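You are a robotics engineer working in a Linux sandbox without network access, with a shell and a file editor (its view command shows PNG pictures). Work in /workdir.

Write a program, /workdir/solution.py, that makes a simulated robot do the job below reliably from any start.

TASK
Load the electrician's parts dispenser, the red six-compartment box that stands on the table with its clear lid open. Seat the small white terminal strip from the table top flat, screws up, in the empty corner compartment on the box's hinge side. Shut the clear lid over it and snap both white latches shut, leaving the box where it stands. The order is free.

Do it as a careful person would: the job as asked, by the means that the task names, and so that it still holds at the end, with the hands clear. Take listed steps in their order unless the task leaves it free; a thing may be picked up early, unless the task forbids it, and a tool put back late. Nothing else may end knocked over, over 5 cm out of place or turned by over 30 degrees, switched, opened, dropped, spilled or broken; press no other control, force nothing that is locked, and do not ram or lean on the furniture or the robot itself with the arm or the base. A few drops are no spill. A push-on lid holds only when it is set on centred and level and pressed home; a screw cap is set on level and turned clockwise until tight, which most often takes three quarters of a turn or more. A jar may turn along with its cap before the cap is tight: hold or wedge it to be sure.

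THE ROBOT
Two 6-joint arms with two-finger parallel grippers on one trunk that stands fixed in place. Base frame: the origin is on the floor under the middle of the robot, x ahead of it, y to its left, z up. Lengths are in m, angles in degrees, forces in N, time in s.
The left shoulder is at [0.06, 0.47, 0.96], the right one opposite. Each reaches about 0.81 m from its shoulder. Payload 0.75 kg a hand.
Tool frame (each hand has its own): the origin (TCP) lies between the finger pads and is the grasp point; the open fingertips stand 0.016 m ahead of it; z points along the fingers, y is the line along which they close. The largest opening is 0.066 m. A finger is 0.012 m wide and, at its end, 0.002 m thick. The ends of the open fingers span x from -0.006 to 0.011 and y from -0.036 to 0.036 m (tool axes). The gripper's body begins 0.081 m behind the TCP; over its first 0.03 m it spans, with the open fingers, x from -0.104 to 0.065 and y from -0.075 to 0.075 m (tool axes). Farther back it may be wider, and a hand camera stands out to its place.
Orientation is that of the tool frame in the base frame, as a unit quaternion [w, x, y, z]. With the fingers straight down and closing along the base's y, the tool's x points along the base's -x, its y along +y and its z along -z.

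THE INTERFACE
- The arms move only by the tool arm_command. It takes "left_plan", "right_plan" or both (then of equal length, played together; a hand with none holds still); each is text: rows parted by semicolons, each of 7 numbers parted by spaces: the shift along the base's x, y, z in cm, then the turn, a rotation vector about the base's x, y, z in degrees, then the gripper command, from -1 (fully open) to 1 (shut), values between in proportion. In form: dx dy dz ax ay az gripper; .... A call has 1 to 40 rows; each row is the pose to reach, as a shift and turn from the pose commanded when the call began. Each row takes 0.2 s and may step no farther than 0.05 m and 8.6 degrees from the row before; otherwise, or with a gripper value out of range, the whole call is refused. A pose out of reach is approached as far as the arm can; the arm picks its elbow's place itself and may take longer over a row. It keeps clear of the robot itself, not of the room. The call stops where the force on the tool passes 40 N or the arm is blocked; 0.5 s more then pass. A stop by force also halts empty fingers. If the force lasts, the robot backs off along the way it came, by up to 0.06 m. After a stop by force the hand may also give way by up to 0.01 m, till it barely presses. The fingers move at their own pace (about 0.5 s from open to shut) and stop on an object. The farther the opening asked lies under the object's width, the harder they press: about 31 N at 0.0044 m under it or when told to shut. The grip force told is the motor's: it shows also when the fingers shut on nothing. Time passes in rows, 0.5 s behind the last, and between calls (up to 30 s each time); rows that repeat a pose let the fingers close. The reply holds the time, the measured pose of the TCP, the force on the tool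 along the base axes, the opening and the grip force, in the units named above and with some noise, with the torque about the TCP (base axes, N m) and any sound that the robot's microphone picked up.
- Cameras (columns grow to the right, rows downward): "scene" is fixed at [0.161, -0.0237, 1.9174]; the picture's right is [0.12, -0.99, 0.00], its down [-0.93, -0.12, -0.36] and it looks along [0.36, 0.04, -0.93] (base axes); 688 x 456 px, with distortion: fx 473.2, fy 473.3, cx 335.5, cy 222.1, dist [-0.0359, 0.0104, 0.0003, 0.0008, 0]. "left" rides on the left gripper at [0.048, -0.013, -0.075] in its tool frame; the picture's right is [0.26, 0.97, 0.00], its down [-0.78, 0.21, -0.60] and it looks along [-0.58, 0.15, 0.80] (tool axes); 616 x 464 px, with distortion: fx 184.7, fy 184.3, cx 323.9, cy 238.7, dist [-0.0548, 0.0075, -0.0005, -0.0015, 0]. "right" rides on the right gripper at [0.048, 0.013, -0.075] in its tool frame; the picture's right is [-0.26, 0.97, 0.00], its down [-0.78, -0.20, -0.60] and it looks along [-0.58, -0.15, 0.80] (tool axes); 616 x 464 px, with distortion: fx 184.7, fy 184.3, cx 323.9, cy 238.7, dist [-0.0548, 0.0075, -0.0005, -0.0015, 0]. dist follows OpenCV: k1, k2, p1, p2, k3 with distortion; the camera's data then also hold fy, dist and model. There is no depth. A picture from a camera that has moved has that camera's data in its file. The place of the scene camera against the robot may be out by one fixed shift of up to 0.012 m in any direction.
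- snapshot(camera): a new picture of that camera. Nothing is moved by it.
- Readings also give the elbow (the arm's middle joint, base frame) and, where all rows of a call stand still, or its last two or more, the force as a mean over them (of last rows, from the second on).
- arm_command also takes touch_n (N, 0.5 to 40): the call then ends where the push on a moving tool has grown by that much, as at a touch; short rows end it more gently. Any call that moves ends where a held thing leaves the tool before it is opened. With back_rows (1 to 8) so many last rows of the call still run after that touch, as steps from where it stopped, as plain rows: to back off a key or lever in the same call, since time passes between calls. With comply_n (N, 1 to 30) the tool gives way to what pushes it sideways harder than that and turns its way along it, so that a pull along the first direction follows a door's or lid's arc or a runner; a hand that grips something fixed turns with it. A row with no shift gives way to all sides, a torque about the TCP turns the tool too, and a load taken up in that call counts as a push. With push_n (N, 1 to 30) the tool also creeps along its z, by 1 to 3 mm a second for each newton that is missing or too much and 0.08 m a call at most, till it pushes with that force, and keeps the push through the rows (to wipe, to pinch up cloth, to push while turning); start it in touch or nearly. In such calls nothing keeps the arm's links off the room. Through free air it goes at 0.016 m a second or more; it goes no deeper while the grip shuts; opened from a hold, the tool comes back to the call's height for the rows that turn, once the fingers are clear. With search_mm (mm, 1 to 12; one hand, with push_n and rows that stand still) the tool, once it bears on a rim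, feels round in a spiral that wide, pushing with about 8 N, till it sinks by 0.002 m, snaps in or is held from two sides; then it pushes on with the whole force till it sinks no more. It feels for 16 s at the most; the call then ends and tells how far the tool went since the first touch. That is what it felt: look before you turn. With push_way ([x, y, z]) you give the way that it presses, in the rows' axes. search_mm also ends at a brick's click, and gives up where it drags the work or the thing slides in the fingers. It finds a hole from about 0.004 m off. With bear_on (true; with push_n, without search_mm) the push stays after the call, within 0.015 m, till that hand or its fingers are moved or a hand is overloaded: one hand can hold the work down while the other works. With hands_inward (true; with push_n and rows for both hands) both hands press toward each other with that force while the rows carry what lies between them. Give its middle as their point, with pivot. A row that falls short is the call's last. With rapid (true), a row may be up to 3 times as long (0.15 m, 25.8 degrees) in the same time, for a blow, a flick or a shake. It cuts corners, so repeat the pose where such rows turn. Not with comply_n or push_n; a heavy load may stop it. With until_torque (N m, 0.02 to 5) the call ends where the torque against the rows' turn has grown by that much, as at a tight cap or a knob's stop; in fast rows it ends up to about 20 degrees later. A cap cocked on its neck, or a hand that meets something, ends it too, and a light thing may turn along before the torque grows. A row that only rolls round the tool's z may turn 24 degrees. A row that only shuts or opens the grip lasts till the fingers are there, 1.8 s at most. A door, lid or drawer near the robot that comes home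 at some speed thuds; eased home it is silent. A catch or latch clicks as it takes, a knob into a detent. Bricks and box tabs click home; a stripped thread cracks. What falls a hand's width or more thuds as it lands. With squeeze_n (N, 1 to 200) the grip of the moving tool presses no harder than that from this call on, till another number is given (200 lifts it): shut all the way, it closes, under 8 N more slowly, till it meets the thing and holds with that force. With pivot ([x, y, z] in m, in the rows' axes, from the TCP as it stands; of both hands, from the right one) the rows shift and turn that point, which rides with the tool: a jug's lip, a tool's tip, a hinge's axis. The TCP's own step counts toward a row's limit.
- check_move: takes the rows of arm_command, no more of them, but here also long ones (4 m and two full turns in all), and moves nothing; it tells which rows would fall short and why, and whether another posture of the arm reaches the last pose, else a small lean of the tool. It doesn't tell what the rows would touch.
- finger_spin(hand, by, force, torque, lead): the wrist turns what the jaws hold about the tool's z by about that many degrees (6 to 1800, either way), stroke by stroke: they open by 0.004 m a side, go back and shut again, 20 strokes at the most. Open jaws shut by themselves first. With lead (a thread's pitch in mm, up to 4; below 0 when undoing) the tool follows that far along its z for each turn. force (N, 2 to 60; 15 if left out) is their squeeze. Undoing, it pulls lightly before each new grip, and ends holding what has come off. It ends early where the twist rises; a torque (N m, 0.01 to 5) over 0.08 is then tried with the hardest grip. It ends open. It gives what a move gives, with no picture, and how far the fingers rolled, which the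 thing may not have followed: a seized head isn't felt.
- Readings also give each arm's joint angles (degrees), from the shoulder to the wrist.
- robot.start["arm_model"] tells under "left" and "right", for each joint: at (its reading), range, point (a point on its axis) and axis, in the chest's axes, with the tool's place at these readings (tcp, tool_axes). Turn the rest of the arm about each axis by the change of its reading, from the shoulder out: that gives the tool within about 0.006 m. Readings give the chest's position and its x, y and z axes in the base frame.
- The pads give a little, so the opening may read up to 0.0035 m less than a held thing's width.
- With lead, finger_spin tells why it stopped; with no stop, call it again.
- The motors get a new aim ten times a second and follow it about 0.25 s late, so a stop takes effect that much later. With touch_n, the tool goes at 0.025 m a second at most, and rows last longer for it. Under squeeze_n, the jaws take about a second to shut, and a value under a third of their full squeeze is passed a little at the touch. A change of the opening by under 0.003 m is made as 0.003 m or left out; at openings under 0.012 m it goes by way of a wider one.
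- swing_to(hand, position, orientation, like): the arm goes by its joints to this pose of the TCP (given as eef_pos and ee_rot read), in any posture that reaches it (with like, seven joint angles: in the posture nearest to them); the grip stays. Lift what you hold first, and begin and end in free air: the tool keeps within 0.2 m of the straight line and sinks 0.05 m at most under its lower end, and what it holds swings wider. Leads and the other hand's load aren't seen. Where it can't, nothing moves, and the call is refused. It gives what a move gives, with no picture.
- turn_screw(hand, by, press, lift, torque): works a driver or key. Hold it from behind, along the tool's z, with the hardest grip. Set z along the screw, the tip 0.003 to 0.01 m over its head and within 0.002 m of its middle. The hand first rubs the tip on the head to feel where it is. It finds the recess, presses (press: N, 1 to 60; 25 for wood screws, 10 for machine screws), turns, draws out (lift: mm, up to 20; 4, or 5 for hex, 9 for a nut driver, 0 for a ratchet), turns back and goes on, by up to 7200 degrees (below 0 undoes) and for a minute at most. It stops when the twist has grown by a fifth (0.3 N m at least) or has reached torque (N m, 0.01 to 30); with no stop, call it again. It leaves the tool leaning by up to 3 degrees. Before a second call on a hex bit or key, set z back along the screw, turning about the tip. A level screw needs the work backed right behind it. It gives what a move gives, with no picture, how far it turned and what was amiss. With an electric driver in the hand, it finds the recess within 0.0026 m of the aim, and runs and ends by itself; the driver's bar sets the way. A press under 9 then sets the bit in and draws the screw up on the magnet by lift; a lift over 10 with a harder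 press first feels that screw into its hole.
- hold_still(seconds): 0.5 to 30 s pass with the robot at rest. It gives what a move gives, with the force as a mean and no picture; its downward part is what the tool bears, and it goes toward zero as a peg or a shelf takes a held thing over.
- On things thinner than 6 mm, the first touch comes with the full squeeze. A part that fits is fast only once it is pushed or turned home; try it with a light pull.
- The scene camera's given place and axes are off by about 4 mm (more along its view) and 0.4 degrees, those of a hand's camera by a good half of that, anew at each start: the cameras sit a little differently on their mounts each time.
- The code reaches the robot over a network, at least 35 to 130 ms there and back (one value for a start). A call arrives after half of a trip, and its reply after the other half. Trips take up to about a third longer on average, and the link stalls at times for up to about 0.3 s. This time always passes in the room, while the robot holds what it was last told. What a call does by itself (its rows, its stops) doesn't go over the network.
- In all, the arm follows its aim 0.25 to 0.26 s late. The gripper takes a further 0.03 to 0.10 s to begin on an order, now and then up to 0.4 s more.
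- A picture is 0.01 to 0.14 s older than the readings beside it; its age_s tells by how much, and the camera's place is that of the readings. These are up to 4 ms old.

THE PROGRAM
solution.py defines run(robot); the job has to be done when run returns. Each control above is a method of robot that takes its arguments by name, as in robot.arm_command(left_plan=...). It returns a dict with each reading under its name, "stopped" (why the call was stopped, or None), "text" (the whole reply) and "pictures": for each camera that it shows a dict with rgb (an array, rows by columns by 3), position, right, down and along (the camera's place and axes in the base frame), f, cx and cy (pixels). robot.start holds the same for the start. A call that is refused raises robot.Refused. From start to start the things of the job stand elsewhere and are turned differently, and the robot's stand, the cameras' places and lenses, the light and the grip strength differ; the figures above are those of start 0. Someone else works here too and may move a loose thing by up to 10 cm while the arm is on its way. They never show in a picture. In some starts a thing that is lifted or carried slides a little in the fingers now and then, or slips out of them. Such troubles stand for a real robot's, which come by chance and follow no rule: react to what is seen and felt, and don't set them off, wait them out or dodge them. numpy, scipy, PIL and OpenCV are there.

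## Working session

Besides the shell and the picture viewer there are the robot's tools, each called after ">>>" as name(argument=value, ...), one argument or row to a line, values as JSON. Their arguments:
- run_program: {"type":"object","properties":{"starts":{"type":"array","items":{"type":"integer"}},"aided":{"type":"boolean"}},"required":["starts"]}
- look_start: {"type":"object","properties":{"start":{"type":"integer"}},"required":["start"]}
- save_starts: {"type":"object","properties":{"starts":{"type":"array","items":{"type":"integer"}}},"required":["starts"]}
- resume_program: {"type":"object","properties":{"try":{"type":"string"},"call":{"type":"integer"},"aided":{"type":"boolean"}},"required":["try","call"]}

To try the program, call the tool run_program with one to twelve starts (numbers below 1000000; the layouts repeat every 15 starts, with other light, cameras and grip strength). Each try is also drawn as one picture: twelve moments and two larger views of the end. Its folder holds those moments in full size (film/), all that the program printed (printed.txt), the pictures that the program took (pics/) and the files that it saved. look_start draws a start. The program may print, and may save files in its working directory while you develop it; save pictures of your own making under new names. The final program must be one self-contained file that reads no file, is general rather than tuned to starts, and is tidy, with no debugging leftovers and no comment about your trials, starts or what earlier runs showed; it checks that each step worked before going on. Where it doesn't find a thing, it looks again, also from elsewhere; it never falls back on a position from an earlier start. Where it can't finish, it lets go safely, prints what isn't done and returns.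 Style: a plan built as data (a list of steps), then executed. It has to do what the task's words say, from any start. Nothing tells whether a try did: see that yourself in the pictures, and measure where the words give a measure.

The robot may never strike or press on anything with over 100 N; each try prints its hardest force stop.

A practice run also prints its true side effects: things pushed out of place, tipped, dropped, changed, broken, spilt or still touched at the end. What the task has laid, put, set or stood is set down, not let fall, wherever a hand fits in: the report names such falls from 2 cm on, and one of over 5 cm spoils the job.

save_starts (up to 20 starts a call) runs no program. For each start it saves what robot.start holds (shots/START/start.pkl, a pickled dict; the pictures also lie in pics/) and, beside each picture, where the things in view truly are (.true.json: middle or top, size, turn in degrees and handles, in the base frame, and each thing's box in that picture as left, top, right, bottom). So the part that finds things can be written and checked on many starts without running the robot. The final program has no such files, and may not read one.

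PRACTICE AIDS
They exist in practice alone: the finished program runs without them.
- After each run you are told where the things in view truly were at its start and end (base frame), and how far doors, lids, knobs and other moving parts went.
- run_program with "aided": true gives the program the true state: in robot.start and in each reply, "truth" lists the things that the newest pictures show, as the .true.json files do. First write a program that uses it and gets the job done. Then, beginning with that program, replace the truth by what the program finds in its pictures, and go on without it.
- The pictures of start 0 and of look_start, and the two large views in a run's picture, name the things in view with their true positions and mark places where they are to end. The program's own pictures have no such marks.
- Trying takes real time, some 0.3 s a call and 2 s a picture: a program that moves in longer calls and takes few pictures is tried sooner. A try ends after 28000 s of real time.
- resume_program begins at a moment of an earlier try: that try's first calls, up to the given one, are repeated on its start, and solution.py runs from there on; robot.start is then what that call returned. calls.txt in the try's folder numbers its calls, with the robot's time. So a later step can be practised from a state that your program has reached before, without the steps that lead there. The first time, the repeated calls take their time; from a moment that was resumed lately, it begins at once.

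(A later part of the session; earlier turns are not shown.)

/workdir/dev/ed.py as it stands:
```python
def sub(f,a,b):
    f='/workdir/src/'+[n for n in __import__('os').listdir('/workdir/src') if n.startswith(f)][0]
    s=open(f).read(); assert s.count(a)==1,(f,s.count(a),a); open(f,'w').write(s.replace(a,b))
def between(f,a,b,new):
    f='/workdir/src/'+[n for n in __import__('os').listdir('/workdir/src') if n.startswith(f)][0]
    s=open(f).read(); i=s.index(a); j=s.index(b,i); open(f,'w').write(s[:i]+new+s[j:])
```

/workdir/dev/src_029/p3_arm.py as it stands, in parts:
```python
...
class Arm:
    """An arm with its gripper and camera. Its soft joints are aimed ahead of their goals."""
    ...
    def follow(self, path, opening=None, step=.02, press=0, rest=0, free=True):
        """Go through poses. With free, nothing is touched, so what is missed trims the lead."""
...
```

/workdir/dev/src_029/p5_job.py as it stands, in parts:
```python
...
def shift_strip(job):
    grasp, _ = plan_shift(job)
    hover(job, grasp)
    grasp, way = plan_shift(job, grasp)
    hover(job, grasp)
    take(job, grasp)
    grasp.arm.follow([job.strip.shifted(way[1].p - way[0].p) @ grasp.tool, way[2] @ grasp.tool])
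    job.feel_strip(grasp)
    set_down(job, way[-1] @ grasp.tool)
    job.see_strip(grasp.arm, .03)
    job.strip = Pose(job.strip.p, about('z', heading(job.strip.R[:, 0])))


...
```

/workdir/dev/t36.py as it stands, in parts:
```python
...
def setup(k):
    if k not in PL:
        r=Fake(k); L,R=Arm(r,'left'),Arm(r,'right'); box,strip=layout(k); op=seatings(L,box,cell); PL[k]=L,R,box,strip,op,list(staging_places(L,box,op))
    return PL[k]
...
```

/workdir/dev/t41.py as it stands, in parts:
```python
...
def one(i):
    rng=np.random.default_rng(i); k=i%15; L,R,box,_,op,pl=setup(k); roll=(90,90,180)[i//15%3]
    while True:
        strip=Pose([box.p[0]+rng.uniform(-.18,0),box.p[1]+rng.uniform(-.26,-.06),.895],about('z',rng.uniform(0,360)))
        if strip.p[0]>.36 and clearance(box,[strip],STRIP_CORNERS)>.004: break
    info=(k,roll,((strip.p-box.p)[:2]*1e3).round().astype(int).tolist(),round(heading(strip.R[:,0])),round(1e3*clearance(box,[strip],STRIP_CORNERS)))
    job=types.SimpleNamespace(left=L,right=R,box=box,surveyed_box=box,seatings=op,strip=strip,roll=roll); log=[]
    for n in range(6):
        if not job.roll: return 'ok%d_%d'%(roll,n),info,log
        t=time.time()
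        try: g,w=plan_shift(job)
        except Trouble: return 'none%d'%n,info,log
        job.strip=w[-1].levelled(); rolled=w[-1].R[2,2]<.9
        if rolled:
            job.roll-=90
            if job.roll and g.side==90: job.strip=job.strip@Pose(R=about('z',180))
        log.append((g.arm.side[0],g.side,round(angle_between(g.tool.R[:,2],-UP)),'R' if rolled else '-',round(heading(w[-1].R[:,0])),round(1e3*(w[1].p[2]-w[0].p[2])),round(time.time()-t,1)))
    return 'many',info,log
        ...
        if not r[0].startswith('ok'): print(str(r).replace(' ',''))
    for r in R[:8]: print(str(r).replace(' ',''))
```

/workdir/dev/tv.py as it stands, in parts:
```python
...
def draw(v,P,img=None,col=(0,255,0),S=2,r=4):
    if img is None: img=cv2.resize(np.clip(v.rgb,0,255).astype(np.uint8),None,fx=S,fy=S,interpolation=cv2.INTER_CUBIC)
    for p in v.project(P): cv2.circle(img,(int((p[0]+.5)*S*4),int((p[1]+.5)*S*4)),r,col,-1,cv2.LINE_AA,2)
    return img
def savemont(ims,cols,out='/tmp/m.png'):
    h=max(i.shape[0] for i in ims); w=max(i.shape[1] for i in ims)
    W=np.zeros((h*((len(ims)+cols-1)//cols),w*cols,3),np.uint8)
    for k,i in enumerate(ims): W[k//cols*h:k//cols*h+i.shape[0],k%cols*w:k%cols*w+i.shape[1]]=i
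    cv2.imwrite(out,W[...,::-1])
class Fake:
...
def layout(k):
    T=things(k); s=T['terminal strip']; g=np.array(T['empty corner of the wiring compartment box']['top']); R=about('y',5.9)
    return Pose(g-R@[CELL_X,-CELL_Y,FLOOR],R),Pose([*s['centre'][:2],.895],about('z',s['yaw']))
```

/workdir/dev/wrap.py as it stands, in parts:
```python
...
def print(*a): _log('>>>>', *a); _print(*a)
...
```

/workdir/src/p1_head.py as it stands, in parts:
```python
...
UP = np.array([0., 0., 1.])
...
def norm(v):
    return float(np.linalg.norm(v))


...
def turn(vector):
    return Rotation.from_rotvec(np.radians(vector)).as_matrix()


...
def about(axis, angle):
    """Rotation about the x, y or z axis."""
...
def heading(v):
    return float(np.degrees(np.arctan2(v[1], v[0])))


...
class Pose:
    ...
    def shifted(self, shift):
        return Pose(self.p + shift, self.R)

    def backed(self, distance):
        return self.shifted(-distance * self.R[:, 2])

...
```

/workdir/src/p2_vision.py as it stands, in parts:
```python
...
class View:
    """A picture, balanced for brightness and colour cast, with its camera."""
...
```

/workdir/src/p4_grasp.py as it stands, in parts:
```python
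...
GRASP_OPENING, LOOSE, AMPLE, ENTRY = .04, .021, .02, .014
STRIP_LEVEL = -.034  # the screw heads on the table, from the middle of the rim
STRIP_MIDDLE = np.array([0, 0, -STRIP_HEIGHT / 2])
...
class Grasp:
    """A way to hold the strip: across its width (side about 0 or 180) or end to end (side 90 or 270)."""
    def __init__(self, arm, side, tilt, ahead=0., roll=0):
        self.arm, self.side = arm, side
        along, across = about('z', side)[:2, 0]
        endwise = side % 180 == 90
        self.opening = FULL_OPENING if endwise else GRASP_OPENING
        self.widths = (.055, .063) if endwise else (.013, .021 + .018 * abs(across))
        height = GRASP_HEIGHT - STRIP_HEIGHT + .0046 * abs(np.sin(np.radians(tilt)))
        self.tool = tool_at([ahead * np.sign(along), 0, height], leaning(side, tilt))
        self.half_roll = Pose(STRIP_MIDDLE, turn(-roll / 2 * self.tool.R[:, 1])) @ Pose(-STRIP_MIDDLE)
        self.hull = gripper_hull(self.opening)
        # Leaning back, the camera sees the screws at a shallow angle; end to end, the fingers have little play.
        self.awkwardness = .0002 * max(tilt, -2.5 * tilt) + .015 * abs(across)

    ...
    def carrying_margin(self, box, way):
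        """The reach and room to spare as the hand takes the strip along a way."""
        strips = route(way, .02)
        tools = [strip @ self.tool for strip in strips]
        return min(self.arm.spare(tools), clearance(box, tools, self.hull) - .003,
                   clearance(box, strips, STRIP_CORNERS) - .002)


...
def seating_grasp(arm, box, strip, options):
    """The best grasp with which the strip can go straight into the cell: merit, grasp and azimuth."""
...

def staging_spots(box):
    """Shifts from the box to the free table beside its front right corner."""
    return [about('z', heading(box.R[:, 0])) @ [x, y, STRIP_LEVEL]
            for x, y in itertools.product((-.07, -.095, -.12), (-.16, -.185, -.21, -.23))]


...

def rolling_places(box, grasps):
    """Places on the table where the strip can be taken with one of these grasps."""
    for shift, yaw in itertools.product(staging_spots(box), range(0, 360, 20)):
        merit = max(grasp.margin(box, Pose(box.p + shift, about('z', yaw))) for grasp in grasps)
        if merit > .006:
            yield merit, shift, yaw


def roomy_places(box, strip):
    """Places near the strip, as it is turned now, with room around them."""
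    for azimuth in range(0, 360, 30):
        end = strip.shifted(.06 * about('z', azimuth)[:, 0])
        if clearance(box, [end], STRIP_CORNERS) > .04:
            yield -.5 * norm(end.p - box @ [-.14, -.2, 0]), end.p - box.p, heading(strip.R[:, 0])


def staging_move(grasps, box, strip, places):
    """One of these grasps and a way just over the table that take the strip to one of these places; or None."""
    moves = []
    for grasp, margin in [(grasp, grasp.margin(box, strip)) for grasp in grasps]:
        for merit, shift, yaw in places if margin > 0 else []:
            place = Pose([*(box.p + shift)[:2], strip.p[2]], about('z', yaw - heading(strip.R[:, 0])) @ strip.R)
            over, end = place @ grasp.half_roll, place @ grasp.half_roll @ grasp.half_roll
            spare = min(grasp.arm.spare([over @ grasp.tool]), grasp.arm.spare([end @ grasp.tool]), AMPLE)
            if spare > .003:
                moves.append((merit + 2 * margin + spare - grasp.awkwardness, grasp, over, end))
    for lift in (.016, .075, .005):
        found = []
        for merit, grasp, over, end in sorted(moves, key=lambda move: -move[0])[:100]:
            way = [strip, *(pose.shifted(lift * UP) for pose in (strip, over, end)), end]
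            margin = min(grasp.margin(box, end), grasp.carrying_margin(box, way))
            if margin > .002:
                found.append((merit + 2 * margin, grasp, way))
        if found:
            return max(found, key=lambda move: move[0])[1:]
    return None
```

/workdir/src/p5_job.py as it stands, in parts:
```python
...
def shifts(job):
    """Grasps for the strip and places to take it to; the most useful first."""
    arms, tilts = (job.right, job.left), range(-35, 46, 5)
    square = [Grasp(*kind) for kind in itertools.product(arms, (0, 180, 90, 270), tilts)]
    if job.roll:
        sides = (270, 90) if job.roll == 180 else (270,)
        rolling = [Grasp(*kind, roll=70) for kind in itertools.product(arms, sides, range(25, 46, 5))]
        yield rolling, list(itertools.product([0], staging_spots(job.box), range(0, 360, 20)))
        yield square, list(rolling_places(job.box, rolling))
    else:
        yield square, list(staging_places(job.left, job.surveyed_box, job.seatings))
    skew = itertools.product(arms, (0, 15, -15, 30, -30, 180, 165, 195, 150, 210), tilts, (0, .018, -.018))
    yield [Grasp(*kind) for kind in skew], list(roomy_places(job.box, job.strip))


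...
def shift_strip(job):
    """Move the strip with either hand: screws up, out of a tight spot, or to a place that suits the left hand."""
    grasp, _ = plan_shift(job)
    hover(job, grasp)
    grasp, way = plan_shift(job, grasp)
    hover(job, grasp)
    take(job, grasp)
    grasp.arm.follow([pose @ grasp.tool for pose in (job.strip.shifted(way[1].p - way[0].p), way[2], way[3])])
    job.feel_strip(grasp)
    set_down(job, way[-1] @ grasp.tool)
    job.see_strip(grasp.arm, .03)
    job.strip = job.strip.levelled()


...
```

```bash
cat /tmp/bash_jobs.1000/4b0f125f5260/stdout | cut -c1-220; cat /tmp/bash_jobs.1000/4b0f125f5260/stderr
```

```text
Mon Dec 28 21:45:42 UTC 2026
Counter({'many': 45, 'ok90_1': 43, 'ok90_2': 19, 'ok180_3': 15, 'ok90_3': 6, 'ok180_4': 5, 'ok90_4': 1, 'ok180_2': 1})
('many',(0,90,[-65,-206],15,90),[('r',0,15,'-',20,16,2.5),('r',0,5,'-',20,16,3.1),('r',0,5,'-',20,16,2.9),('r',0,5,'-',20,16,2.6),('r',0,5,'-',20,16,2.6),('r',0,5,'-',20,16,2.4)])
('many',(4,90,[-10,-158],-9,44),[('r',90,25,'-',20,16,2.2),('r',0,0,'-',20,16,3.8),('r',0,0,'-',20,16,4.1),('r',0,0,'-',20,16,4.9),('r',0,0,'-',20,16,4.4),('r',0,0,'-',20,16,4.6)])
('many',(7,90,[-139,-200],-46,107),[('l',180,20,'-',-20,16,2.1),('l',0,15,'-',-20,16,2.5),('l',0,15,'-',-20,16,2.2),('l',0,15,'-',-20,16,2.5),('l',0,15,'-',-20,16,2.3),('l',0,15,'-',-20,16,1.9)])
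('many',(13,90,[-133,-245],-19,147),[('r',0,0,'-',20,16,4.1),('r',0,0,'-',20,16,3.8),('r',0,0,'-',20,16,4.8),('r',0,0,'-',20,16,4.2),('r',0,0,'-',20,16,4.1),('r',0,0,'-',20,16,4.9)])
('many',(1,90,[-78,-174],34,50),[('r',0,30,'-',20,16,2.9),('r',0,15,'-',20,16,2.7),('r',0,15,'-',20,16,2.7),('r',0,15,'-',20,16,2.8),('r',0,15,'-',20,16,2.8),('r',0,15,'-',20,16,2.4)])
('many',(6,90,[-39,-139],-104,8),[('r',180,20,'-',-104,16,4.3),('r',180,5,'-',-104,16,6.1),('r',0,0,'-',20,16,3.9),('r',0,0,'-',20,16,3.7),('r',0,0,'-',20,16,3.4),('r',0,0,'-',20,16,3.7)])
('many',(11,90,[-92,-213],24,93),[('r',0,5,'-',20,16,3.6),('r',0,0,'-',20,16,3.8),('r',0,0,'-',20,16,3.7),('r',0,0,'-',20,16,3.3),('r',0,0,'-',20,16,3.4),('r',0,0,'-',20,16,3.3)])
('many',(12,90,[-54,-197],44,70),[('r',180,25,'-',60,16,1.7),('r',0,20,'-',60,16,2.2),('r',0,20,'-',60,16,2.1),('r',0,20,'-',60,16,2.2),('r',0,20,'-',60,16,2.3),('r',0,20,'-',60,16,3.2)])
('many',(1,180,[-17,-246],-118,116),[('r',180,25,'-',-120,16,4.8),('r',180,20,'-',-120,16,5.4),('r',180,20,'-',-120,16,5.3),('r',180,20,'-',-120,16,4.3),('r',180,20,'-',-120,16,3.3),('r',180,20,'-',-120,16,5.3)])
('many',(4,180,[-63,-163],-76,32),[('r',90,45,'R',-160,16,1.2),('r',0,5,'-',20,16,4.8),('r',0,0,'-',20,16,5.0),('r',0,0,'-',20,16,5.0),('r',0,0,'-',20,16,5.5),('r',0,0,'-',20,16,5.3)])
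('many',(5,180,[-119,-168],-23,73),[('r',90,25,'R',80,16,2.0),('r',180,5,'-',-100,16,9.6),('r',0,0,'-',20,16,5.1),('r',0,0,'-',20,16,7.3),('r',0,0,'-',20,16,5.9),('r',0,0,'-',20,16,5.7)])
('many',(6,180,[-147,-180],-38,100),[('r',0,0,'-',0,16,7.1),('r',90,25,'R',160,16,1.9),('r',90,10,'-',20,16,3.3),('r',0,0,'-',20,16,5.4),('r',0,0,'-',20,16,4.7),('r',0,0,'-',20,16,4.6)])
('many',(8,180,[-93,-210],-101,82),[('r',90,25,'R',100,16,1.6),('r',180,10,'-',-80,16,8.6),('r',0,0,'-',20,16,5.1),('r',0,0,'-',20,16,4.7),('r',0,0,'-',20,16,4.4),('r',0,0,'-',20,16,5.6)])
('many',(11,180,[-88,-140],122,24),[('r',270,25,'R',20,16,1.6),('r',0,5,'-',20,16,5.7),('r',0,0,'-',20,16,4.9),('r',0,0,'-',20,16,4.7),('r',0,0,'-',20,16,4.9),('r',0,0,'-',20,16,5.3)])
('many',(12,180,[-41,-172],-51,43),[('r',90,30,'R',140,16,0.9),('l',0,30,'-',-20,16,2.4),('l',0,15,'-',-20,16,2.7),('l',0,15,'-',-20,16,2.8),('l',0,15,'-',-20,16,2.5),('l',0,15,'-',-20,16,3.1)])
('many',(13,180,[-63,-251],7,139),[('r',90,25,'R',80,16,1.5),('r',180,5,'-',-100,16,7.6),('r',0,0,'-',20,16,4.3),('r',0,0,'-',20,16,5.5),('r',0,0,'-',20,16,4.4),('r',0,0,'-',20,16,5.2)])
('many',(0,90,[-77,-154],-85,24),[('r',180,25,'-',-85,16,5.3),('r',180,10,'-',-85,16,6.5),('r',0,5,'-',20,16,2.9),('r',0,5,'-',20,16,2.6),('r',0,5,'-',20,16,3.4),('r',0,5,'-',20,16,3.1)])
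('many',(7,90,[-69,-145],-173,33),[('r',180,45,'-',180,16,2.1),('l',180,40,'-',180,16,2.7),('l',180,40,'-',180,16,2.8),('l',180,40,'-',180,16,3.2),('l',180,40,'-',180,16,2.9),('l',180,40,'-',180,16,3.0)])
('many',(11,90,[-49,-257],-7,144),[('r',0,5,'-',20,16,3.3),('r',0,0,'-',20,16,4.1),('r',0,0,'-',20,16,4.5),('r',0,0,'-',20,16,4.0),('r',0,0,'-',20,16,3.8),('r',0,0,'-',20,16,4.3)])
('many',(12,90,[-57,-166],-57,36),[('r',270,30,'-',20,16,1.9),('r',0,15,'-',20,16,2.9),('r',0,15,'-',20,16,2.6),('r',0,15,'-',20,16,2.6),('r',0,15,'-',20,16,2.4),('r',0,15,'-',20,16,2.5)])
('many',(0,90,[-122,-255],20,138),[('r',0,5,'-',20,16,2.9),('r',0,5,'-',20,16,3.0),('r',0,5,'-',20,16,2.6),('r',0,5,'-',20,16,2.6),('r',0,5,'-',20,16,2.3),('r',0,5,'-',20,16,2.4)])
('many',(4,90,[-10,-155],24,35),[('r',0,40,'-',20,16,2.1),('r',0,0,'-',20,16,3.6),('r',0,0,'-',20,16,3.7),('r',0,0,'-',20,16,3.3),('r',0,0,'-',20,16,3.7),('r',0,0,'-',20,16,3.8)])
('many',(1,180,[-50,-244],111,113),[('r',270,25,'R',0,16,0.8),('r',0,10,'-',20,16,2.4),('r',0,10,'-',20,16,2.6),('r',0,10,'-',20,16,2.6),('r',0,10,'-',20,16,2.7),('r',0,10,'-',20,16,2.6)])
('many',(4,180,[-14,-246],-28,124),[('r',90,25,'R',80,16,1.3),('r',180,5,'-',-100,16,6.4),('r',0,0,'-',20,16,4.2),('r',0,0,'-',20,16,3.8),('r',0,0,'-',20,16,4.0),('r',0,0,'-',20,16,3.7)])
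('many',(5,180,[-47,-256],13,141),[('r',90,25,'R',80,16,1.3),('r',180,5,'-',-100,16,7.1),('r',0,0,'-',20,16,3.7),('r',0,0,'-',20,16,4.6),('r',0,0,'-',20,16,3.8),('r',0,0,'-',20,16,4.0)])
('many',(6,180,[-102,-218],-32,106),[('r',90,25,'R',80,16,2.0),('r',180,5,'-',-100,16,7.3),('r',0,0,'-',20,16,3.6),('r',0,0,'-',20,16,4.4),('r',0,0,'-',20,16,3.4),('r',0,0,'-',20,16,3.7)])
('many',(7,180,[-4,-178],-22,59),[('r',90,45,'-',0,16,3.4),('l',0,40,'-',0,16,4.6),('l',0,40,'-',0,16,4.2),('l',0,40,'-',0,16,4.0),('l',0,40,'-',0,16,4.2),('l',0,40,'-',0,16,4.4)])
('many',(8,180,[-123,-251],-134,128),[('r',270,25,'R',-20,16,2.0),('r',90,10,'-',20,16,3.1),('r',0,0,'-',20,16,4.8),('r',0,0,'-',20,16,4.5),('r',0,0,'-',20,16,5.1),('r',0,0,'-',20,16,3.6)])
('many',(11,180,[-69,-225],-138,98),[('r',270,25,'R',-100,16,1.1),('r',180,5,'-',-100,16,6.2),('r',0,0,'-',20,16,3.6),('r',0,0,'-',20,16,3.5),('r',0,0,'-',20,16,3.8),('r',0,0,'-',20,16,4.0)])
('many',(12,180,[-93,-174],68,46),[('r',0,25,'-',60,16,4.1),('r',0,20,'-',60,16,4.2),('r',0,20,'-',60,16,4.0),('r',0,20,'-',60,16,4.2),('r',0,20,'-',60,16,4.1),('r',0,20,'-',60,16,3.4)])
('many',(13,180,[-143,-119],-112,33),[('r',90,45,'R',-160,16,1.1),('r',0,0,'-',20,16,3.7),('r',0,0,'-',20,16,3.7),('r',0,0,'-',20,16,4.2),('r',0,0,'-',20,16,3.9),('r',0,0,'-',20,16,4.2)])
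('many',(4,90,[-137,-102],-100,27),[('r',180,10,'-',-100,16,6.0),('r',180,5,'-',20,16,3.6),('r',0,0,'-',20,16,4.1),('r',0,0,'-',20,16,3.8),('r',0,0,'-',20,16,3.7),('r',0,0,'-',20,16,3.7)])
('many',(6,90,[-92,-154],-113,27),[('r',180,10,'-',-113,16,6.4),('r',0,0,'-',20,16,3.9),('r',0,0,'-',20,16,4.7),('r',0,0,'-',20,16,3.5),('r',0,0,'-',20,16,3.7),('r',0,0,'-',20,16,4.0)])
('many',(11,90,[-10,-188],-77,57),[('r',180,35,'-',-77,16,5.1),('r',180,15,'-',-77,16,6.2),('r',180,0,'-',20,16,3.4),('r',0,0,'-',20,16,3.7),('r',0,0,'-',20,16,5.0),('r',0,0,'-',20,16,4.0)])
('many',(12,90,[-151,-143],-63,68),[('l',180,15,'-',-20,16,2.4),('l',0,15,'-',-20,16,1.9),('l',0,15,'-',-20,16,2.6),('l',0,15,'-',-20,16,2.3),('l',0,15,'-',-20,16,2.0),('l',0,15,'-',-20,16,2.7)])
('many',(1,90,[-3,-252],44,125),[('r',0,45,'-',80,16,2.4),('r',0,30,'-',80,16,2.6),('r',0,30,'-',80,16,3.8),('r',0,30,'-',80,16,3.1),('r',0,30,'-',80,16,2.4),('r',0,30,'-',80,16,2.5)])
('many',(5,90,[-13,-158],-103,26),[('r',180,20,'-',-103,16,5.4),('r',180,10,'-',-103,16,7.2),('r',180,5,'-',20,16,3.9),('r',0,0,'-',20,16,3.8),('r',0,0,'-',20,16,4.3),('r',0,0,'-',20,16,3.9)])
('many',(11,90,[-149,-85],-15,24),[('l',0,20,'-',-20,16,2.7),('r',0,20,'-',20,16,3.9),('r',0,0,'-',20,16,4.4),('r',0,0,'-',20,16,4.2),('r',0,0,'-',20,16,4.6),('r',0,0,'-',20,16,4.0)])
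('many',(0,180,[-26,-249],90,119),[('r',270,25,'R',0,16,1.5),('r',0,10,'-',20,16,3.6),('r',0,5,'-',20,16,2.5),('r',0,5,'-',20,16,2.5),('r',0,5,'-',20,16,2.7),('r',0,5,'-',20,16,3.1)])
('many',(1,180,[-66,-200],-63,70),[('r',90,25,'R',120,16,1.1),('r',180,35,'-',-60,16,6.5),('r',180,35,'-',-60,16,6.7),('r',180,35,'-',-60,16,7.8),('r',180,35,'-',-60,16,6.4),('r',180,35,'-',-60,16,6.5)])
('many',(4,180,[-45,-129],-22,9),[('r',90,25,'R',80,16,1.2),('r',180,5,'-',-100,16,6.5),('r',0,0,'-',20,16,3.7),('r',0,0,'-',20,16,4.0),('r',0,0,'-',20,16,3.6),('r',0,0,'-',20,16,3.6)])
('many',(6,180,[-4,-235],37,110),[('r',180,15,'-',0,16,4.4),('r',90,25,'R',80,16,1.3),('r',180,5,'-',-100,16,7.0),('r',0,0,'-',20,16,4.2),('r',0,0,'-',20,16,3.5),('r',0,0,'-',20,16,4.9)])
('many',(7,180,[-169,-218],108,129),[('r',270,25,'R',-60,16,0.9),('l',-15,20,'-',-60,16,6.2),('l',-15,20,'-',-60,16,6.8),('l',-15,20,'-',-60,16,5.9),('l',-15,20,'-',-60,16,6.3),('l',-15,20,'-',-60,16,5.6)])
('many',(8,180,[-61,-166],156,47),[('r',270,25,'R',-100,16,1.2),('r',180,5,'-',-100,16,5.8),('r',0,0,'-',20,16,3.3),('r',0,0,'-',20,16,3.5),('r',0,0,'-',20,16,3.5),('r',0,0,'-',20,16,3.5)])
('many',(13,180,[-4,-158],130,29),[('r',270,45,'R',20,16,0.9),('r',0,5,'-',20,16,2.8),('r',0,0,'-',20,16,3.0),('r',0,0,'-',20,16,4.3),('r',0,0,'-',20,16,3.5),('r',0,0,'-',20,16,3.6)])
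('many',(0,90,[-65,-206],15,90),[('r',0,15,'-',20,16,2.5),('r',0,5,'-',20,16,3.1),('r',0,5,'-',20,16,2.9),('r',0,5,'-',20,16,2.6),('r',0,5,'-',20,16,2.6),('r',0,5,'-',20,16,2.4)])
('ok90_1',(1,90,[-9,-198],152,76),[('r',270,35,'R',-120,5,0.7)])
('ok90_2',(2,90,[-133,-200],-67,93),[('r',0,0,'-',120,16,4.6),('r',270,30,'R',0,16,1.2)])
('ok90_2',(3,90,[-165,-213],-72,122),[('r',0,0,'-',120,16,4.8),('r',270,30,'R',0,16,1.1)])
('many',(4,90,[-10,-158],-9,44),[('r',90,25,'-',20,16,2.2),('r',0,0,'-',20,16,3.8),('r',0,0,'-',20,16,4.1),('r',0,0,'-',20,16,4.9),('r',0,0,'-',20,16,4.4),('r',0,0,'-',20,16,4.6)])
('ok90_1',(5,90,[-129,-249],138,141),[('r',270,40,'R',-120,16,1.5)])
('ok90_1',(6,90,[-83,-191],133,67),[('r',270,40,'R',0,16,1.3)])
('many',(7,90,[-139,-200],-46,107),[('l',180,20,'-',-20,16,2.1),('l',0,15,'-',-20,16,2.5),('l',0,15,'-',-20,16,2.2),('l',0,15,'-',-20,16,2.5),('l',0,15,'-',-20,16,2.3),('l',0,15,'-',-20,16,1.9)])

real	11m59.811s
user	23m13.396s
sys	0m1.058s
```

```bash
cd /workdir/dev; cat > /tmp/e.py <<'EOF'
from ed import *
sub('p4','''        self.half_roll = Pose(STRIP_MIDDLE, turn(-roll / 2 * self.tool.R[:, 1])) @ Pose(-STRIP_MIDDLE)
''','''        self.roll = Pose(STRIP_MIDDLE, turn(-roll * self.tool.R[:, 1])) @ Pose(-STRIP_MIDDLE)
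''')
between('p4','def rolling_places(','def roomy_places(','''def rolling_places(box, grasps):
    """Places on the table where the strip can be rolled over with one of these grasps."""
    for shift, yaw in itertools.product(staging_spots(box), range(0, 360, 20)):
        strip = Pose(box.p + shift, about('z', yaw))
        merit = max(min(grasp.margin(box, strip), grasp.margin(box, strip @ grasp.roll)) for grasp in grasps)
        if merit > .006:
            yield 3 * merit, shift, yaw


''')
between('p4','    moves = []\n','    return None\n','''    moves = []
    for grasp, margin in [(grasp, grasp.margin(box, strip)) for grasp in grasps]:
        for merit, shift, yaw in places if margin > 0 else []:
            end = Pose([*(box.p + shift)[:2], strip.p[2]], about('z', yaw - heading(strip.R[:, 0])) @ strip.R)
            spare = min(grasp.arm.spare([end @ grasp.roll @ grasp.tool]), AMPLE)
            if spare > .003:
                moves.append((merit + 2 * margin + spare - grasp.awkwardness, grasp, end @ grasp.roll))
    for lift in (.016, .075, .005):
        found = []
        for merit, grasp, end in sorted(moves, key=lambda move: -move[0])[:100]:
            way = [strip, strip.shifted(lift * UP), end.shifted(lift * UP), end]
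            margin = min(grasp.margin(box, end), grasp.carrying_margin(box, way))
            if margin > .002:
                found.append((merit + 2 * margin, grasp, way))
        if found:
            return max(found, key=lambda move: move[0])[1:]
''')
sub('p5',"yield rolling, list(itertools.product([0], staging_spots(job.box), range(0, 360, 20)))","yield rolling, [(0, job.strip.p - job.box.p, heading(job.strip.R[:, 0]))]")
sub('p5',"grasp.arm.follow([pose @ grasp.tool for pose in (job.strip.shifted(way[1].p - way[0].p), way[2], way[3])])","grasp.arm.follow([job.strip.shifted(way[1].p - way[0].p) @ grasp.tool, way[2] @ grasp.tool])")
EOF
PYTHONPATH=. python3 /tmp/e.py; sed -i 's/for n in range(6)/for n in range(5)/; s/for r in R\[:8\]/for r in R[:4]/; s/if not r\[0\].startswith(.ok.): print(str(r).replace(. .,..))/if not r[0].startswith("ok"): print(str(r).replace(" ","")[:150])/' t41.py; time python3 t41.py 90
```

```text
Counter({'ok90_2': 39, 'many': 30, 'ok180_3': 19, 'ok90_1': 1, 'ok180_2': 1})
('many',(0,90,[-65,-206],15,90),[('r',0,10,'-',15,16,3.6),('r',0,5,'-',15,16,4.1),('r',0,5,'-',15,16,4.5),('r',0,5,'-',15,16,4.6),('r',0,5,'-',15,16,5
('many',(1,90,[-9,-198],152,76),[('r',210,45,'-',152,16,3.8),('l',180,25,'-',152,16,3.1),('l',180,20,'-',152,16,3.4),('l',180,20,'-',152,16,4.7),('l',
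('many',(7,90,[-139,-200],-46,107),[('l',15,15,'-',-46,16,4.1),('l',15,15,'-',-46,16,3.2),('l',15,15,'-',-46,16,3.5),('l',15,15,'-',-46,16,3.2),('l',1
('many',(12,90,[-135,-71],68,21),[('r',0,35,'-',68,16,3.5),('r',0,25,'-',68,16,4.3),('r',0,15,'-',68,16,4.5),('r',0,15,'-',68,16,5.1),('r',0,15,'-',68
('many',(14,90,[-30,-188],-107,56),[('r',180,30,'-',-107,16,4.8),('l',0,15,'-',-107,16,3.6),('r',180,15,'-',-107,16,4.2),('r',180,15,'-',-107,16,4.1),
('many',(0,90,[-172,-146],53,70),[('r',180,5,'-',53,16,5.2),('r',180,5,'-',53,16,4.4),('r',180,5,'-',53,16,4.9),('r',180,5,'-',53,16,5.2),('r',180,5,'
('many',(1,90,[-78,-174],34,50),[('r',0,30,'-',34,16,4.5),('r',0,20,'-',34,16,3.2),('r',0,20,'-',34,16,3.7),('r',0,20,'-',34,16,3.2),('r',0,20,'-',34,
('many',(7,90,[-114,-220],32,99),[('r',0,20,'-',32,16,3.2),('r',0,20,'-',32,16,3.7),('r',0,20,'-',32,16,3.2),('r',0,20,'-',32,16,3.6),('r',0,20,'-',32
('many',(12,90,[-54,-197],44,70),[('r',-15,25,'-',44,16,3.0),('r',-15,10,'-',44,16,3.3),('r',180,10,'-',44,16,3.6),('r',180,10,'-',44,16,3.3),('r',180
('many',(14,90,[-171,-159],-173,82),[('l',180,10,'-',-173,16,6.1),('l',180,10,'-',-173,16,6.2),('l',180,10,'-',-173,16,6.2),('l',180,10,'-',-173,16,4.
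('many',(0,180,[-138,-174],33,66),[('r',180,5,'-',33,16,4.6),('r',180,0,'-',33,16,6.5),('r',180,0,'-',33,16,8.3),('r',180,0,'-',33,16,8.4),('r',180,0,
('many',(1,180,[-17,-246],-118,116),[('r',180,20,'-',-118,16,6.5),('r',180,15,'-',-118,16,6.2),('r',0,10,'-',-118,16,7.4),('r',0,10,'-',-118,16,8.1),(
('many',(7,180,[-53,-128],25,7),[('r',30,45,'-',25,16,6.9),('r',0,20,'-',25,16,5.3),('r',0,10,'-',25,16,7.9),('r',0,10,'-',25,16,6.3),('r',0,10,'-',25
('many',(12,180,[-41,-172],-51,43),[('l',30,35,'-',-51,16,5.0),('l',-15,25,'-',-51,16,5.1),('l',180,15,'-',-51,16,5.5),('l',180,15,'-',-51,16,5.0),('l
('many',(14,180,[-158,-208],146,128),[('l',0,5,'-',146,16,8.9),('l',0,5,'-',146,16,8.8),('l',0,5,'-',146,16,9.3),('l',0,5,'-',146,16,6.4),('l',0,5,'-'
('many',(0,90,[-77,-154],-85,24),[('r',180,25,'-',-85,16,2.8),('r',180,10,'-',-85,16,3.7),('r',180,10,'-',-85,16,4.0),('r',180,10,'-',-85,16,3.1),('r'
('many',(1,90,[-17,-245],98,114),[('r',-15,30,'-',98,16,2.7),('r',0,30,'-',98,16,2.8),('r',0,15,'-',98,16,3.2),('r',0,15,'-',98,16,3.8),('r',0,15,'-',
('many',(7,90,[-69,-145],-173,33),[('l',180,30,'-',-173,16,3.1),('r',180,20,'-',-173,16,4.0),('r',180,20,'-',-173,16,4.7),('r',180,20,'-',-173,16,4.2)
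('many',(12,90,[-57,-166],-57,36),[('r',150,45,'-',-57,16,2.8),('l',-15,20,'-',-57,16,3.0),('l',-15,20,'-',-57,16,3.9),('l',-15,20,'-',-57,16,3.2),('l
('many',(14,90,[-112,-223],58,97),[('r',180,10,'-',58,16,4.4),('r',180,10,'-',58,16,5.4),('r',180,10,'-',58,16,4.5),('r',180,10,'-',58,16,4.8),('r',18
('many',(0,90,[-122,-255],20,138),[('r',0,0,'-',20,16,4.3),('r',0,10,'-',20,16,4.5),('r',0,10,'-',20,16,4.9),('r',0,10,'-',20,16,4.4),('r',0,10,'-',20
('many',(1,90,[-113,-106],-118,15),[('r',180,40,'-',-118,16,3.3),('r',195,15,'-',-118,16,3.6),('r',180,30,'-',-118,16,3.9),('r',180,30,'-',-118,16,3.5
('many',(7,90,[-105,-235],-175,123),[('r',180,10,'-',-175,16,3.5),('r',180,20,'-',-175,16,3.8),('r',180,20,'-',-175,16,3.7),('r',180,20,'-',-175,16,4.
('many',(12,90,[-29,-259],83,128),[('r',0,25,'-',83,16,3.2),('r',0,15,'-',83,16,4.1),('r',0,10,'-',83,16,4.4),('r',0,10,'-',83,16,4.0),('r',0,10,'-',8
('many',(14,90,[-19,-156],-116,25),[('r',180,35,'-',-116,16,3.1),('r',180,30,'-',-116,16,3.5),('r',0,10,'-',-116,16,4.0),('l',0,15,'-',-116,16,4.7),('
('many',(0,180,[-142,-229],-121,116),[('r',0,5,'-',-121,16,5.7),('r',0,5,'-',-121,16,4.9),('r',0,5,'-',-121,16,5.5),('r',0,5,'-',-121,16,5.2),('r',0,5
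('many',(1,180,[-50,-244],111,113),[('r',-15,30,'-',111,16,6.1),('l',180,25,'-',111,16,6.8),('r',0,20,'-',111,16,6.9),('r',0,20,'-',111,16,7.5),('r',0
('many',(7,180,[-4,-178],-22,59),[('r',30,45,'-',-22,16,6.2),('l',0,40,'-',-22,16,6.8),('l',0,25,'-',-22,16,7.1),('l',0,25,'-',-22,16,7.3),('l',0,25,'
('many',(12,180,[-93,-174],68,46),[('r',0,20,'-',68,16,5.9),('r',0,15,'-',68,16,4.8),('r',0,15,'-',68,16,4.5),('r',0,15,'-',68,16,4.9),('r',0,15,'-',6
('many',(14,180,[-148,-161],-19,75),[('l',0,5,'-',-19,16,5.4),('l',0,5,'-',-19,16,5.7),('l',0,5,'-',-19,16,5.3),('l',0,5,'-',-19,16,5.6),('l',0,5,'-',
('many',(0,90,[-65,-206],15,90),[('r',0,10,'-',15,16,3.6),('r',0,5,'-',15,16,4.1),('r',0,5,'-',15,16,4.5),('r',0,5,'-',15,16,4.6),('r',0,5,'-',15,16,5.3)])
('many',(1,90,[-9,-198],152,76),[('r',210,45,'-',152,16,3.8),('l',180,25,'-',152,16,3.1),('l',180,20,'-',152,16,3.4),('l',180,20,'-',152,16,4.7),('l',180,20,'-',152,16,3.9)])
('ok90_2',(2,90,[-133,-200],-67,93),[('r',0,0,'-',-140,16,3.3),('r',270,25,'R',-140,16,0.1)])
('ok90_2',(3,90,[-165,-213],-72,122),[('r',0,0,'-',-140,16,3.2),('r',270,25,'R',-140,16,0.1)])
real	8m47.465s
user	16m21.483s
sys	0m0.657s
```

```bash
cd /workdir/dev; cat > t42.py <<'EOF'
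from t36 import *
r=Fake(0); L,R=Arm(r,'left'),Arm(r,'right')
print([(k,layout(k)[0].p[:2].round(3).tolist(),layout(k)[1].p[:2].round(2).tolist()) for k in range(15)])
for roll in (70,60):
  for arm in (R,L):
    print(arm.side,roll)
    G=[Grasp(arm,270,t,roll=roll) for t in range(roll-45,46,5)]
    for dist in (.48,.52,.56,.58,.6):
        az=45 if arm is R else -45; out=[]
        for yaw in range(0,360,20):
            s=Pose([*(arm.shoulder[:2]+dist*about('z',az)[:2,0]),.895],about('z',az+yaw))
            out.append(max(min(arm.spare([(p@g.tool).backed(k) for k in (0,.05,.1)]) for p in (s,s@g.roll,)) for g in G))
        print(dist,np.clip(np.array(out)*1e3,-9,99).round().astype(int))
EOF
python3 t42.py; python3 - <<'EOF'
import sys; sys.path.insert(0,'/workdir/dev')
from tv import *
ims=[]
for k in (0,1,7,12,14,6):
    v=View(Fake(k).start['pictures']['scene']); box,s=layout(k)
    P=[[x,y,.88] for x in np.arange(.3,.61,.05) for y in np.arange(-.3,.31,.05)]
    im=draw(v,P,S=1,r=6); draw(v,[[.35,0,.88],[.35,-.2,.88]],im,(255,0,0),S=1,r=12); ims.append(im[60:420,100:600])
savemont(ims,3)
EOF
```

```text
[(0, [0.586, 0.125], [0.43, -0.13]), (1, [0.586, 0.175], [0.45, -0.05]), (2, [0.536, 0.075], [0.46, -0.19]), (3, [0.536, 0.075], [0.56, -0.07]), (4, [0.536, 0.125], [0.54, -0.11]), (5, [0.536, 0.125], [0.49, -0.13]), (6, [0.536, 0.125], [0.37, -0.03]), (7, [0.586, 0.175], [0.44, 0.08]), (8, [0.536, 0.125], [0.55, -0.03]), (9, [0.536, 0.075], [0.49, -0.15]), (10, [0.536, 0.075], [0.6, -0.08]), (11, [0.536, 0.125], [0.5, -0.09]), (12, [0.586, 0.175], [0.42, 0.01]), (13, [0.536, 0.125], [0.57, -0.05]), (14, [0.536, 0.225], [0.56, 0.06])]
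right 70
0.48 [43 25 -7 -9 -9 -9 -9 -7 25 43 24 -9 -9 -9 -9 -9 -9 24]
0.52 [24 -9 -9 -9 -9 -9 -9 -9 -9 24 -9 -9 -9 -9 -9 -9 -9 -9]
0.56 [-9 -9 -9 -9 -9 -9 -9 -9 -9 -9 -9 -9 -9 -9 -9 -9 -9 -9]
0.58 [-9 -9 -9 -9 -9 -9 -9 -9 -9 -9 -9 -9 -9 -9 -9 -9 -9 -9]
0.6 [-9 -9 -9 -9 -9 -9 -9 -9 -9 -9 -9 -9 -9 -9 -9 -9 -9 -9]
left 70
0.48 [43 25 -7 -9 -9 -9 -9 -7 25 43 24 -9 -9 -9 -9 -9 -9 24]
0.52 [24 -9 -9 -9 -9 -9 -9 -9 -9 24 -9 -9 -9 -9 -9 -9 -9 -9]
0.56 [-9 -9 -9 -9 -9 -9 -9 -9 -9 -9 -9 -9 -9 -9 -9 -9 -9 -9]
0.58 [-9 -9 -9 -9 -9 -9 -9 -9 -9 -9 -9 -9 -9 -9 -9 -9 -9 -9]
0.6 [-9 -9 -9 -9 -9 -9 -9 -9 -9 -9 -9 -9 -9 -9 -9 -9 -9 -9]
right 60
0.48 [46 38 22  8  0  0  8 22 38 46 38 20  5 -3 -3  5 20 38]
0.52 [26  6 -9 -9 -9 -9 -9 -9  6 26  5 -9 -9 -9 -9 -9 -9  5]
0.56 [-9 -9 -9 -9 -9 -9 -9 -9 -9 -9 -9 -9 -9 -9 -9 -9 -9 -9]
0.58 [-9 -9 -9 -9 -9 -9 -9 -9 -9 -9 -9 -9 -9 -9 -9 -9 -9 -9]
0.6 [-9 -9 -9 -9 -9 -9 -9 -9 -9 -9 -9 -9 -9 -9 -9 -9 -9 -9]
left 60
0.48 [46 38 22  8  0  0  8 22 38 46 38 20  5 -3 -3  5 20 38]
0.52 [26  6 -9 -9 -9 -9 -9 -9  6 26  5 -9 -9 -9 -9 -9 -9  5]
0.56 [-9 -9 -9 -9 -9 -9 -9 -9 -9 -9 -9 -9 -9 -9 -9 -9 -9 -9]
0.58 [-9 -9 -9 -9 -9 -9 -9 -9 -9 -9 -9 -9 -9 -9 -9 -9 -9 -9]
0.6 [-9 -9 -9 -9 -9 -9 -9 -9 -9 -9 -9 -9 -9 -9 -9 -9 -9 -9]
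```

View /tmp/m.png

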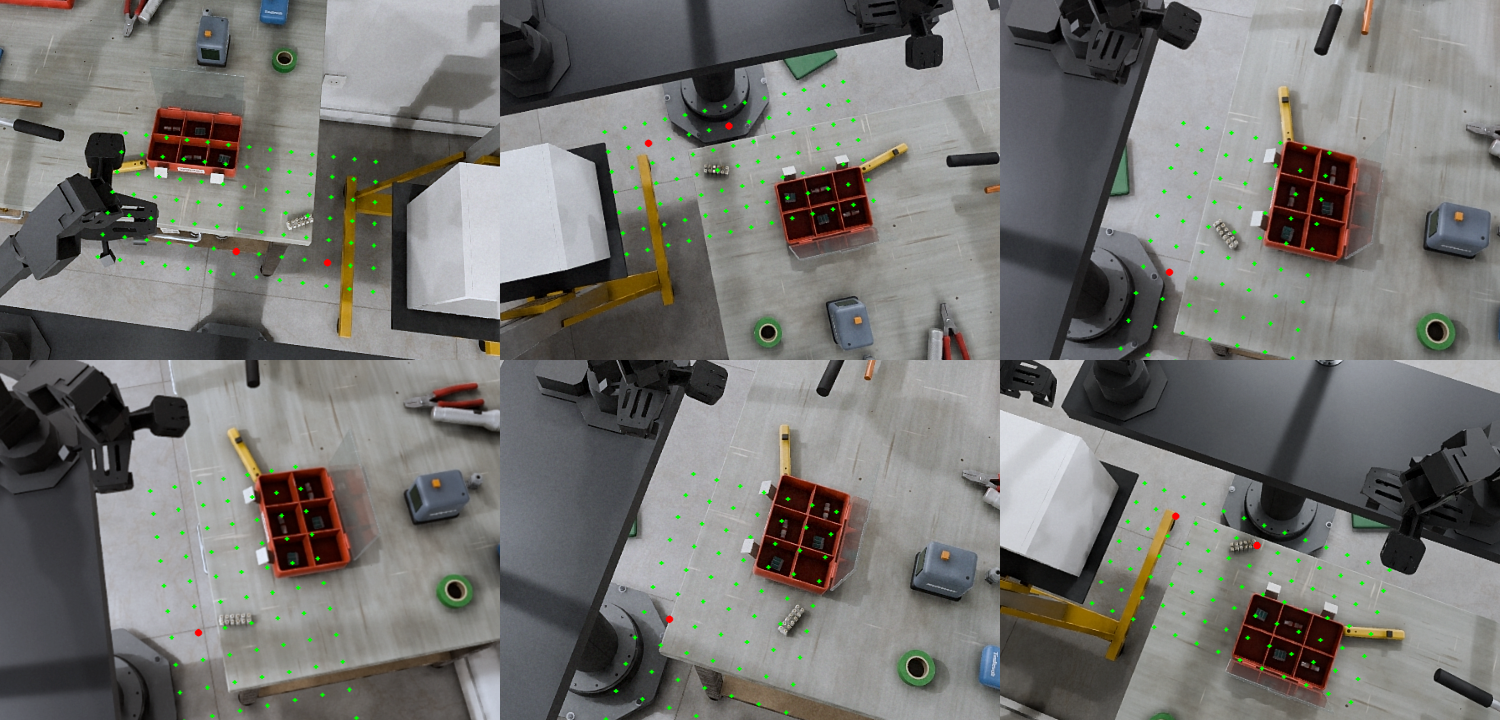

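```bash
cd /workdir/dev; cat > /tmp/e.py <<'EOF'
from ed import *
between('p4','def staging_spots(','def roomy_places(','''def table_shifts(box, xs, ys):
    """Shifts from the box to spots on the table around it."""
    return [about('z', heading(box.R[:, 0])) @ [x, y, STRIP_LEVEL] for x in xs for y in ys]


def staging_places(arm, box, options):
    """Places on the table from which the strip can go into the cell: merit, shift from the box and yaw."""
    shifts = table_shifts(box, (-.07, -.095, -.12), (-.16, -.185, -.21, -.23))
    for shift, offset in itertools.product(shifts, (-30, -18, 18, 30)):
        yaw = heading(box.p + shift - arm.shoulder) + offset
        merit = seating_grasp(arm, box, Pose(box.p + shift, about('z', yaw)), options)[0]
        if merit > .006:
            yield from ((merit - .03 * norm(shift[:2]), shift, yaw + flip) for flip in (0, 180))


def rolling_places(box, grasps):
    """Places on the table where the strip can be rolled over with one of these grasps."""
    shifts = table_shifts(box, (-.12, -.135, -.15), np.arange(-.23, .01, .025))
    for shift, grasp, flip in itertools.product(shifts, grasps, (0, 180)):
        yaw = heading(box.p + shift - grasp.arm.shoulder) + flip
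        strip = Pose(box.p + shift, about('z', yaw))
        merit = min(grasp.margin(box, strip), grasp.margin(box, strip @ grasp.roll))
        if merit > .012:
            yield 3 * merit - .03 * norm(shift[:2]), shift, yaw


''')
sub('p5',"rolling = [Grasp(*kind, roll=70) for kind in itertools.product(arms, sides, range(25, 46, 5))]","rolling = [Grasp(*kind, roll=66) for kind in itertools.product(arms, sides, (33, 25, 41))]")
EOF
PYTHONPATH=. python3 /tmp/e.py; cat > t43.py <<'EOF'
from t36 import *
for k in (0,1,2,4,14):
    L,R,box,_,op,pl=setup(k); t=time.time()
    rolling = [Grasp(*kind, roll=66) for kind in itertools.product((R,L), (270,), (33, 25, 41))]
    P=list(rolling_places(box,rolling)); print(k,len(P),round(time.time()-t,1),sorted({(round(s[0]*1e3),round(s[1]*1e3),round(y)%180) for m,s,y in P}))
EOF
python3 t43.py | tr -d ' '; sed -i 's/for n in range(5)/for n in range(4)/' t41.py; time python3 t41.py 90
```

```text
060.2[(-150,-230,44)]
100.2[]
2760.3[(-150,-230,44),(-150,-205,46),(-150,-180,48),(-150,-155,50),(-150,-130,52),(-135,-230,43),(-135,-205,45),(-135,-180,47),(-135,-155,49),(-120,-230,41),(-120,-205,44),(-120,-180,46),(-120,-155,48)]
4420.3[(-150,-230,48),(-150,-205,50),(-150,-180,52),(-135,-230,47),(-135,-205,49),(-120,-230,46),(-120,-205,48)]
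1410.4[(-120,-130,133)]
Counter({'ok90_2': 46, 'ok180_3': 23, 'many': 18, 'ok90_1': 1, 'ok90_3': 1, 'ok180_2': 1})
('many',(1,90,[-9,-198],152,76),[('r',210,45,'-',152,16,0.9),('l',180,25,'-',152,16,1.1),('l',180,20,'-',152,16,1.6),('l',180,20,'-',152,16,2.1)])
('many',(7,90,[-139,-200],-46,107),[('l',15,15,'-',-46,16,1.6),('l',15,15,'-',-46,16,1.1),('l',15,15,'-',-46,16,1.6),('l',15,15,'-',-46,16,1.2)])
('many',(12,90,[-135,-71],68,21),[('r',0,35,'-',68,16,1.3),('r',0,25,'-',68,16,1.9),('r',0,15,'-',68,16,1.4),('r',0,15,'-',68,16,1.6)])
('many',(1,90,[-78,-174],34,50),[('r',0,30,'-',34,16,1.1),('r',0,20,'-',34,16,1.4),('r',0,20,'-',34,16,1.8),('r',0,20,'-',34,16,1.4)])
('many',(7,90,[-114,-220],32,99),[('r',0,20,'-',32,16,1.4),('r',0,20,'-',32,16,1.7),('r',0,20,'-',32,16,1.4),('r',0,20,'-',32,16,1.7)])
('many',(12,90,[-54,-197],44,70),[('r',-15,25,'-',44,16,1.1),('r',-15,10,'-',44,16,1.3),('r',180,10,'-',44,16,1.7),('r',180,10,'-',44,16,1.4)])
('many',(1,180,[-17,-246],-118,116),[('r',180,20,'-',-118,16,1.3),('r',180,15,'-',-118,16,1.4),('r',0,10,'-',-118,16,1.7),('r',0,10,'-',-118,16,1.8)])
('many',(7,180,[-53,-128],25,7),[('r',30,45,'-',25,16,1.1),('r',0,20,'-',25,16,1.4),('r',0,10,'-',25,16,1.8),('r',0,10,'-',25,16,2.0)])
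('many',(12,180,[-41,-172],-51,43),[('l',30,35,'-',-51,16,1.1),('l',-15,25,'-',-51,16,1.5),('l',180,15,'-',-51,16,2.0),('l',180,15,'-',-51,16,1.6)])
('many',(1,90,[-17,-245],98,114),[('r',-15,30,'-',98,16,1.0),('r',0,30,'-',98,16,1.1),('r',0,15,'-',98,16,1.6),('r',0,15,'-',98,16,2.1)])
('many',(7,90,[-69,-145],-173,33),[('l',180,30,'-',-173,16,1.0),('r',180,20,'-',-173,16,1.4),('r',180,20,'-',-173,16,1.7),('r',180,20,'-',-173,16,1.3)
('many',(12,90,[-57,-166],-57,36),[('r',150,45,'-',-57,16,0.9),('l',-15,20,'-',-57,16,1.3),('l',-15,20,'-',-57,16,1.9),('l',-15,20,'-',-57,16,1.3)])
('many',(1,90,[-113,-106],-118,15),[('r',180,40,'-',-118,16,1.2),('r',195,15,'-',-118,16,1.5),('r',180,30,'-',-118,16,1.7),('r',180,30,'-',-118,16,1.2
('many',(7,90,[-105,-235],-175,123),[('r',180,10,'-',-175,16,1.5),('r',180,20,'-',-175,16,1.8),('r',180,20,'-',-175,16,1.4),('r',180,20,'-',-175,16,1.
('many',(12,90,[-29,-259],83,128),[('r',0,25,'-',83,16,1.1),('r',0,15,'-',83,16,1.3),('r',0,10,'-',83,16,1.6),('r',0,10,'-',83,16,2.1)])
('many',(1,180,[-50,-244],111,113),[('r',-15,30,'-',111,16,1.2),('l',180,25,'-',111,16,1.6),('r',0,20,'-',111,16,2.0),('r',0,20,'-',111,16,1.8)])
('many',(7,180,[-4,-178],-22,59),[('r',30,45,'-',-22,16,0.9),('l',0,40,'-',-22,16,1.2),('l',0,25,'-',-22,16,1.7),('l',0,25,'-',-22,16,1.9)])
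('many',(12,180,[-93,-174],68,46),[('r',0,20,'-',68,16,1.3),('r',0,15,'-',68,16,1.7),('r',0,15,'-',68,16,1.3),('r',0,15,'-',68,16,1.7)])
('ok90_2',(0,90,[-65,-206],15,90),[('r',180,15,'-',44,16,0.7),('r',270,33,'R',44,16,0.0)])
('many',(1,90,[-9,-198],152,76),[('r',210,45,'-',152,16,0.9),('l',180,25,'-',152,16,1.1),('l',180,20,'-',152,16,1.6),('l',180,20,'-',152,16,2.1)])
('ok90_2',(2,90,[-133,-200],-67,93),[('r',0,0,'-',-131,16,1.7),('r',270,25,'R',-131,16,0.0)])
('ok90_2',(3,90,[-165,-213],-72,122),[('r',0,0,'-',-131,16,1.8),('r',270,25,'R',-131,16,0.0)])
real	2m1.417s
user	3m49.985s
sys	0m0.551s
```

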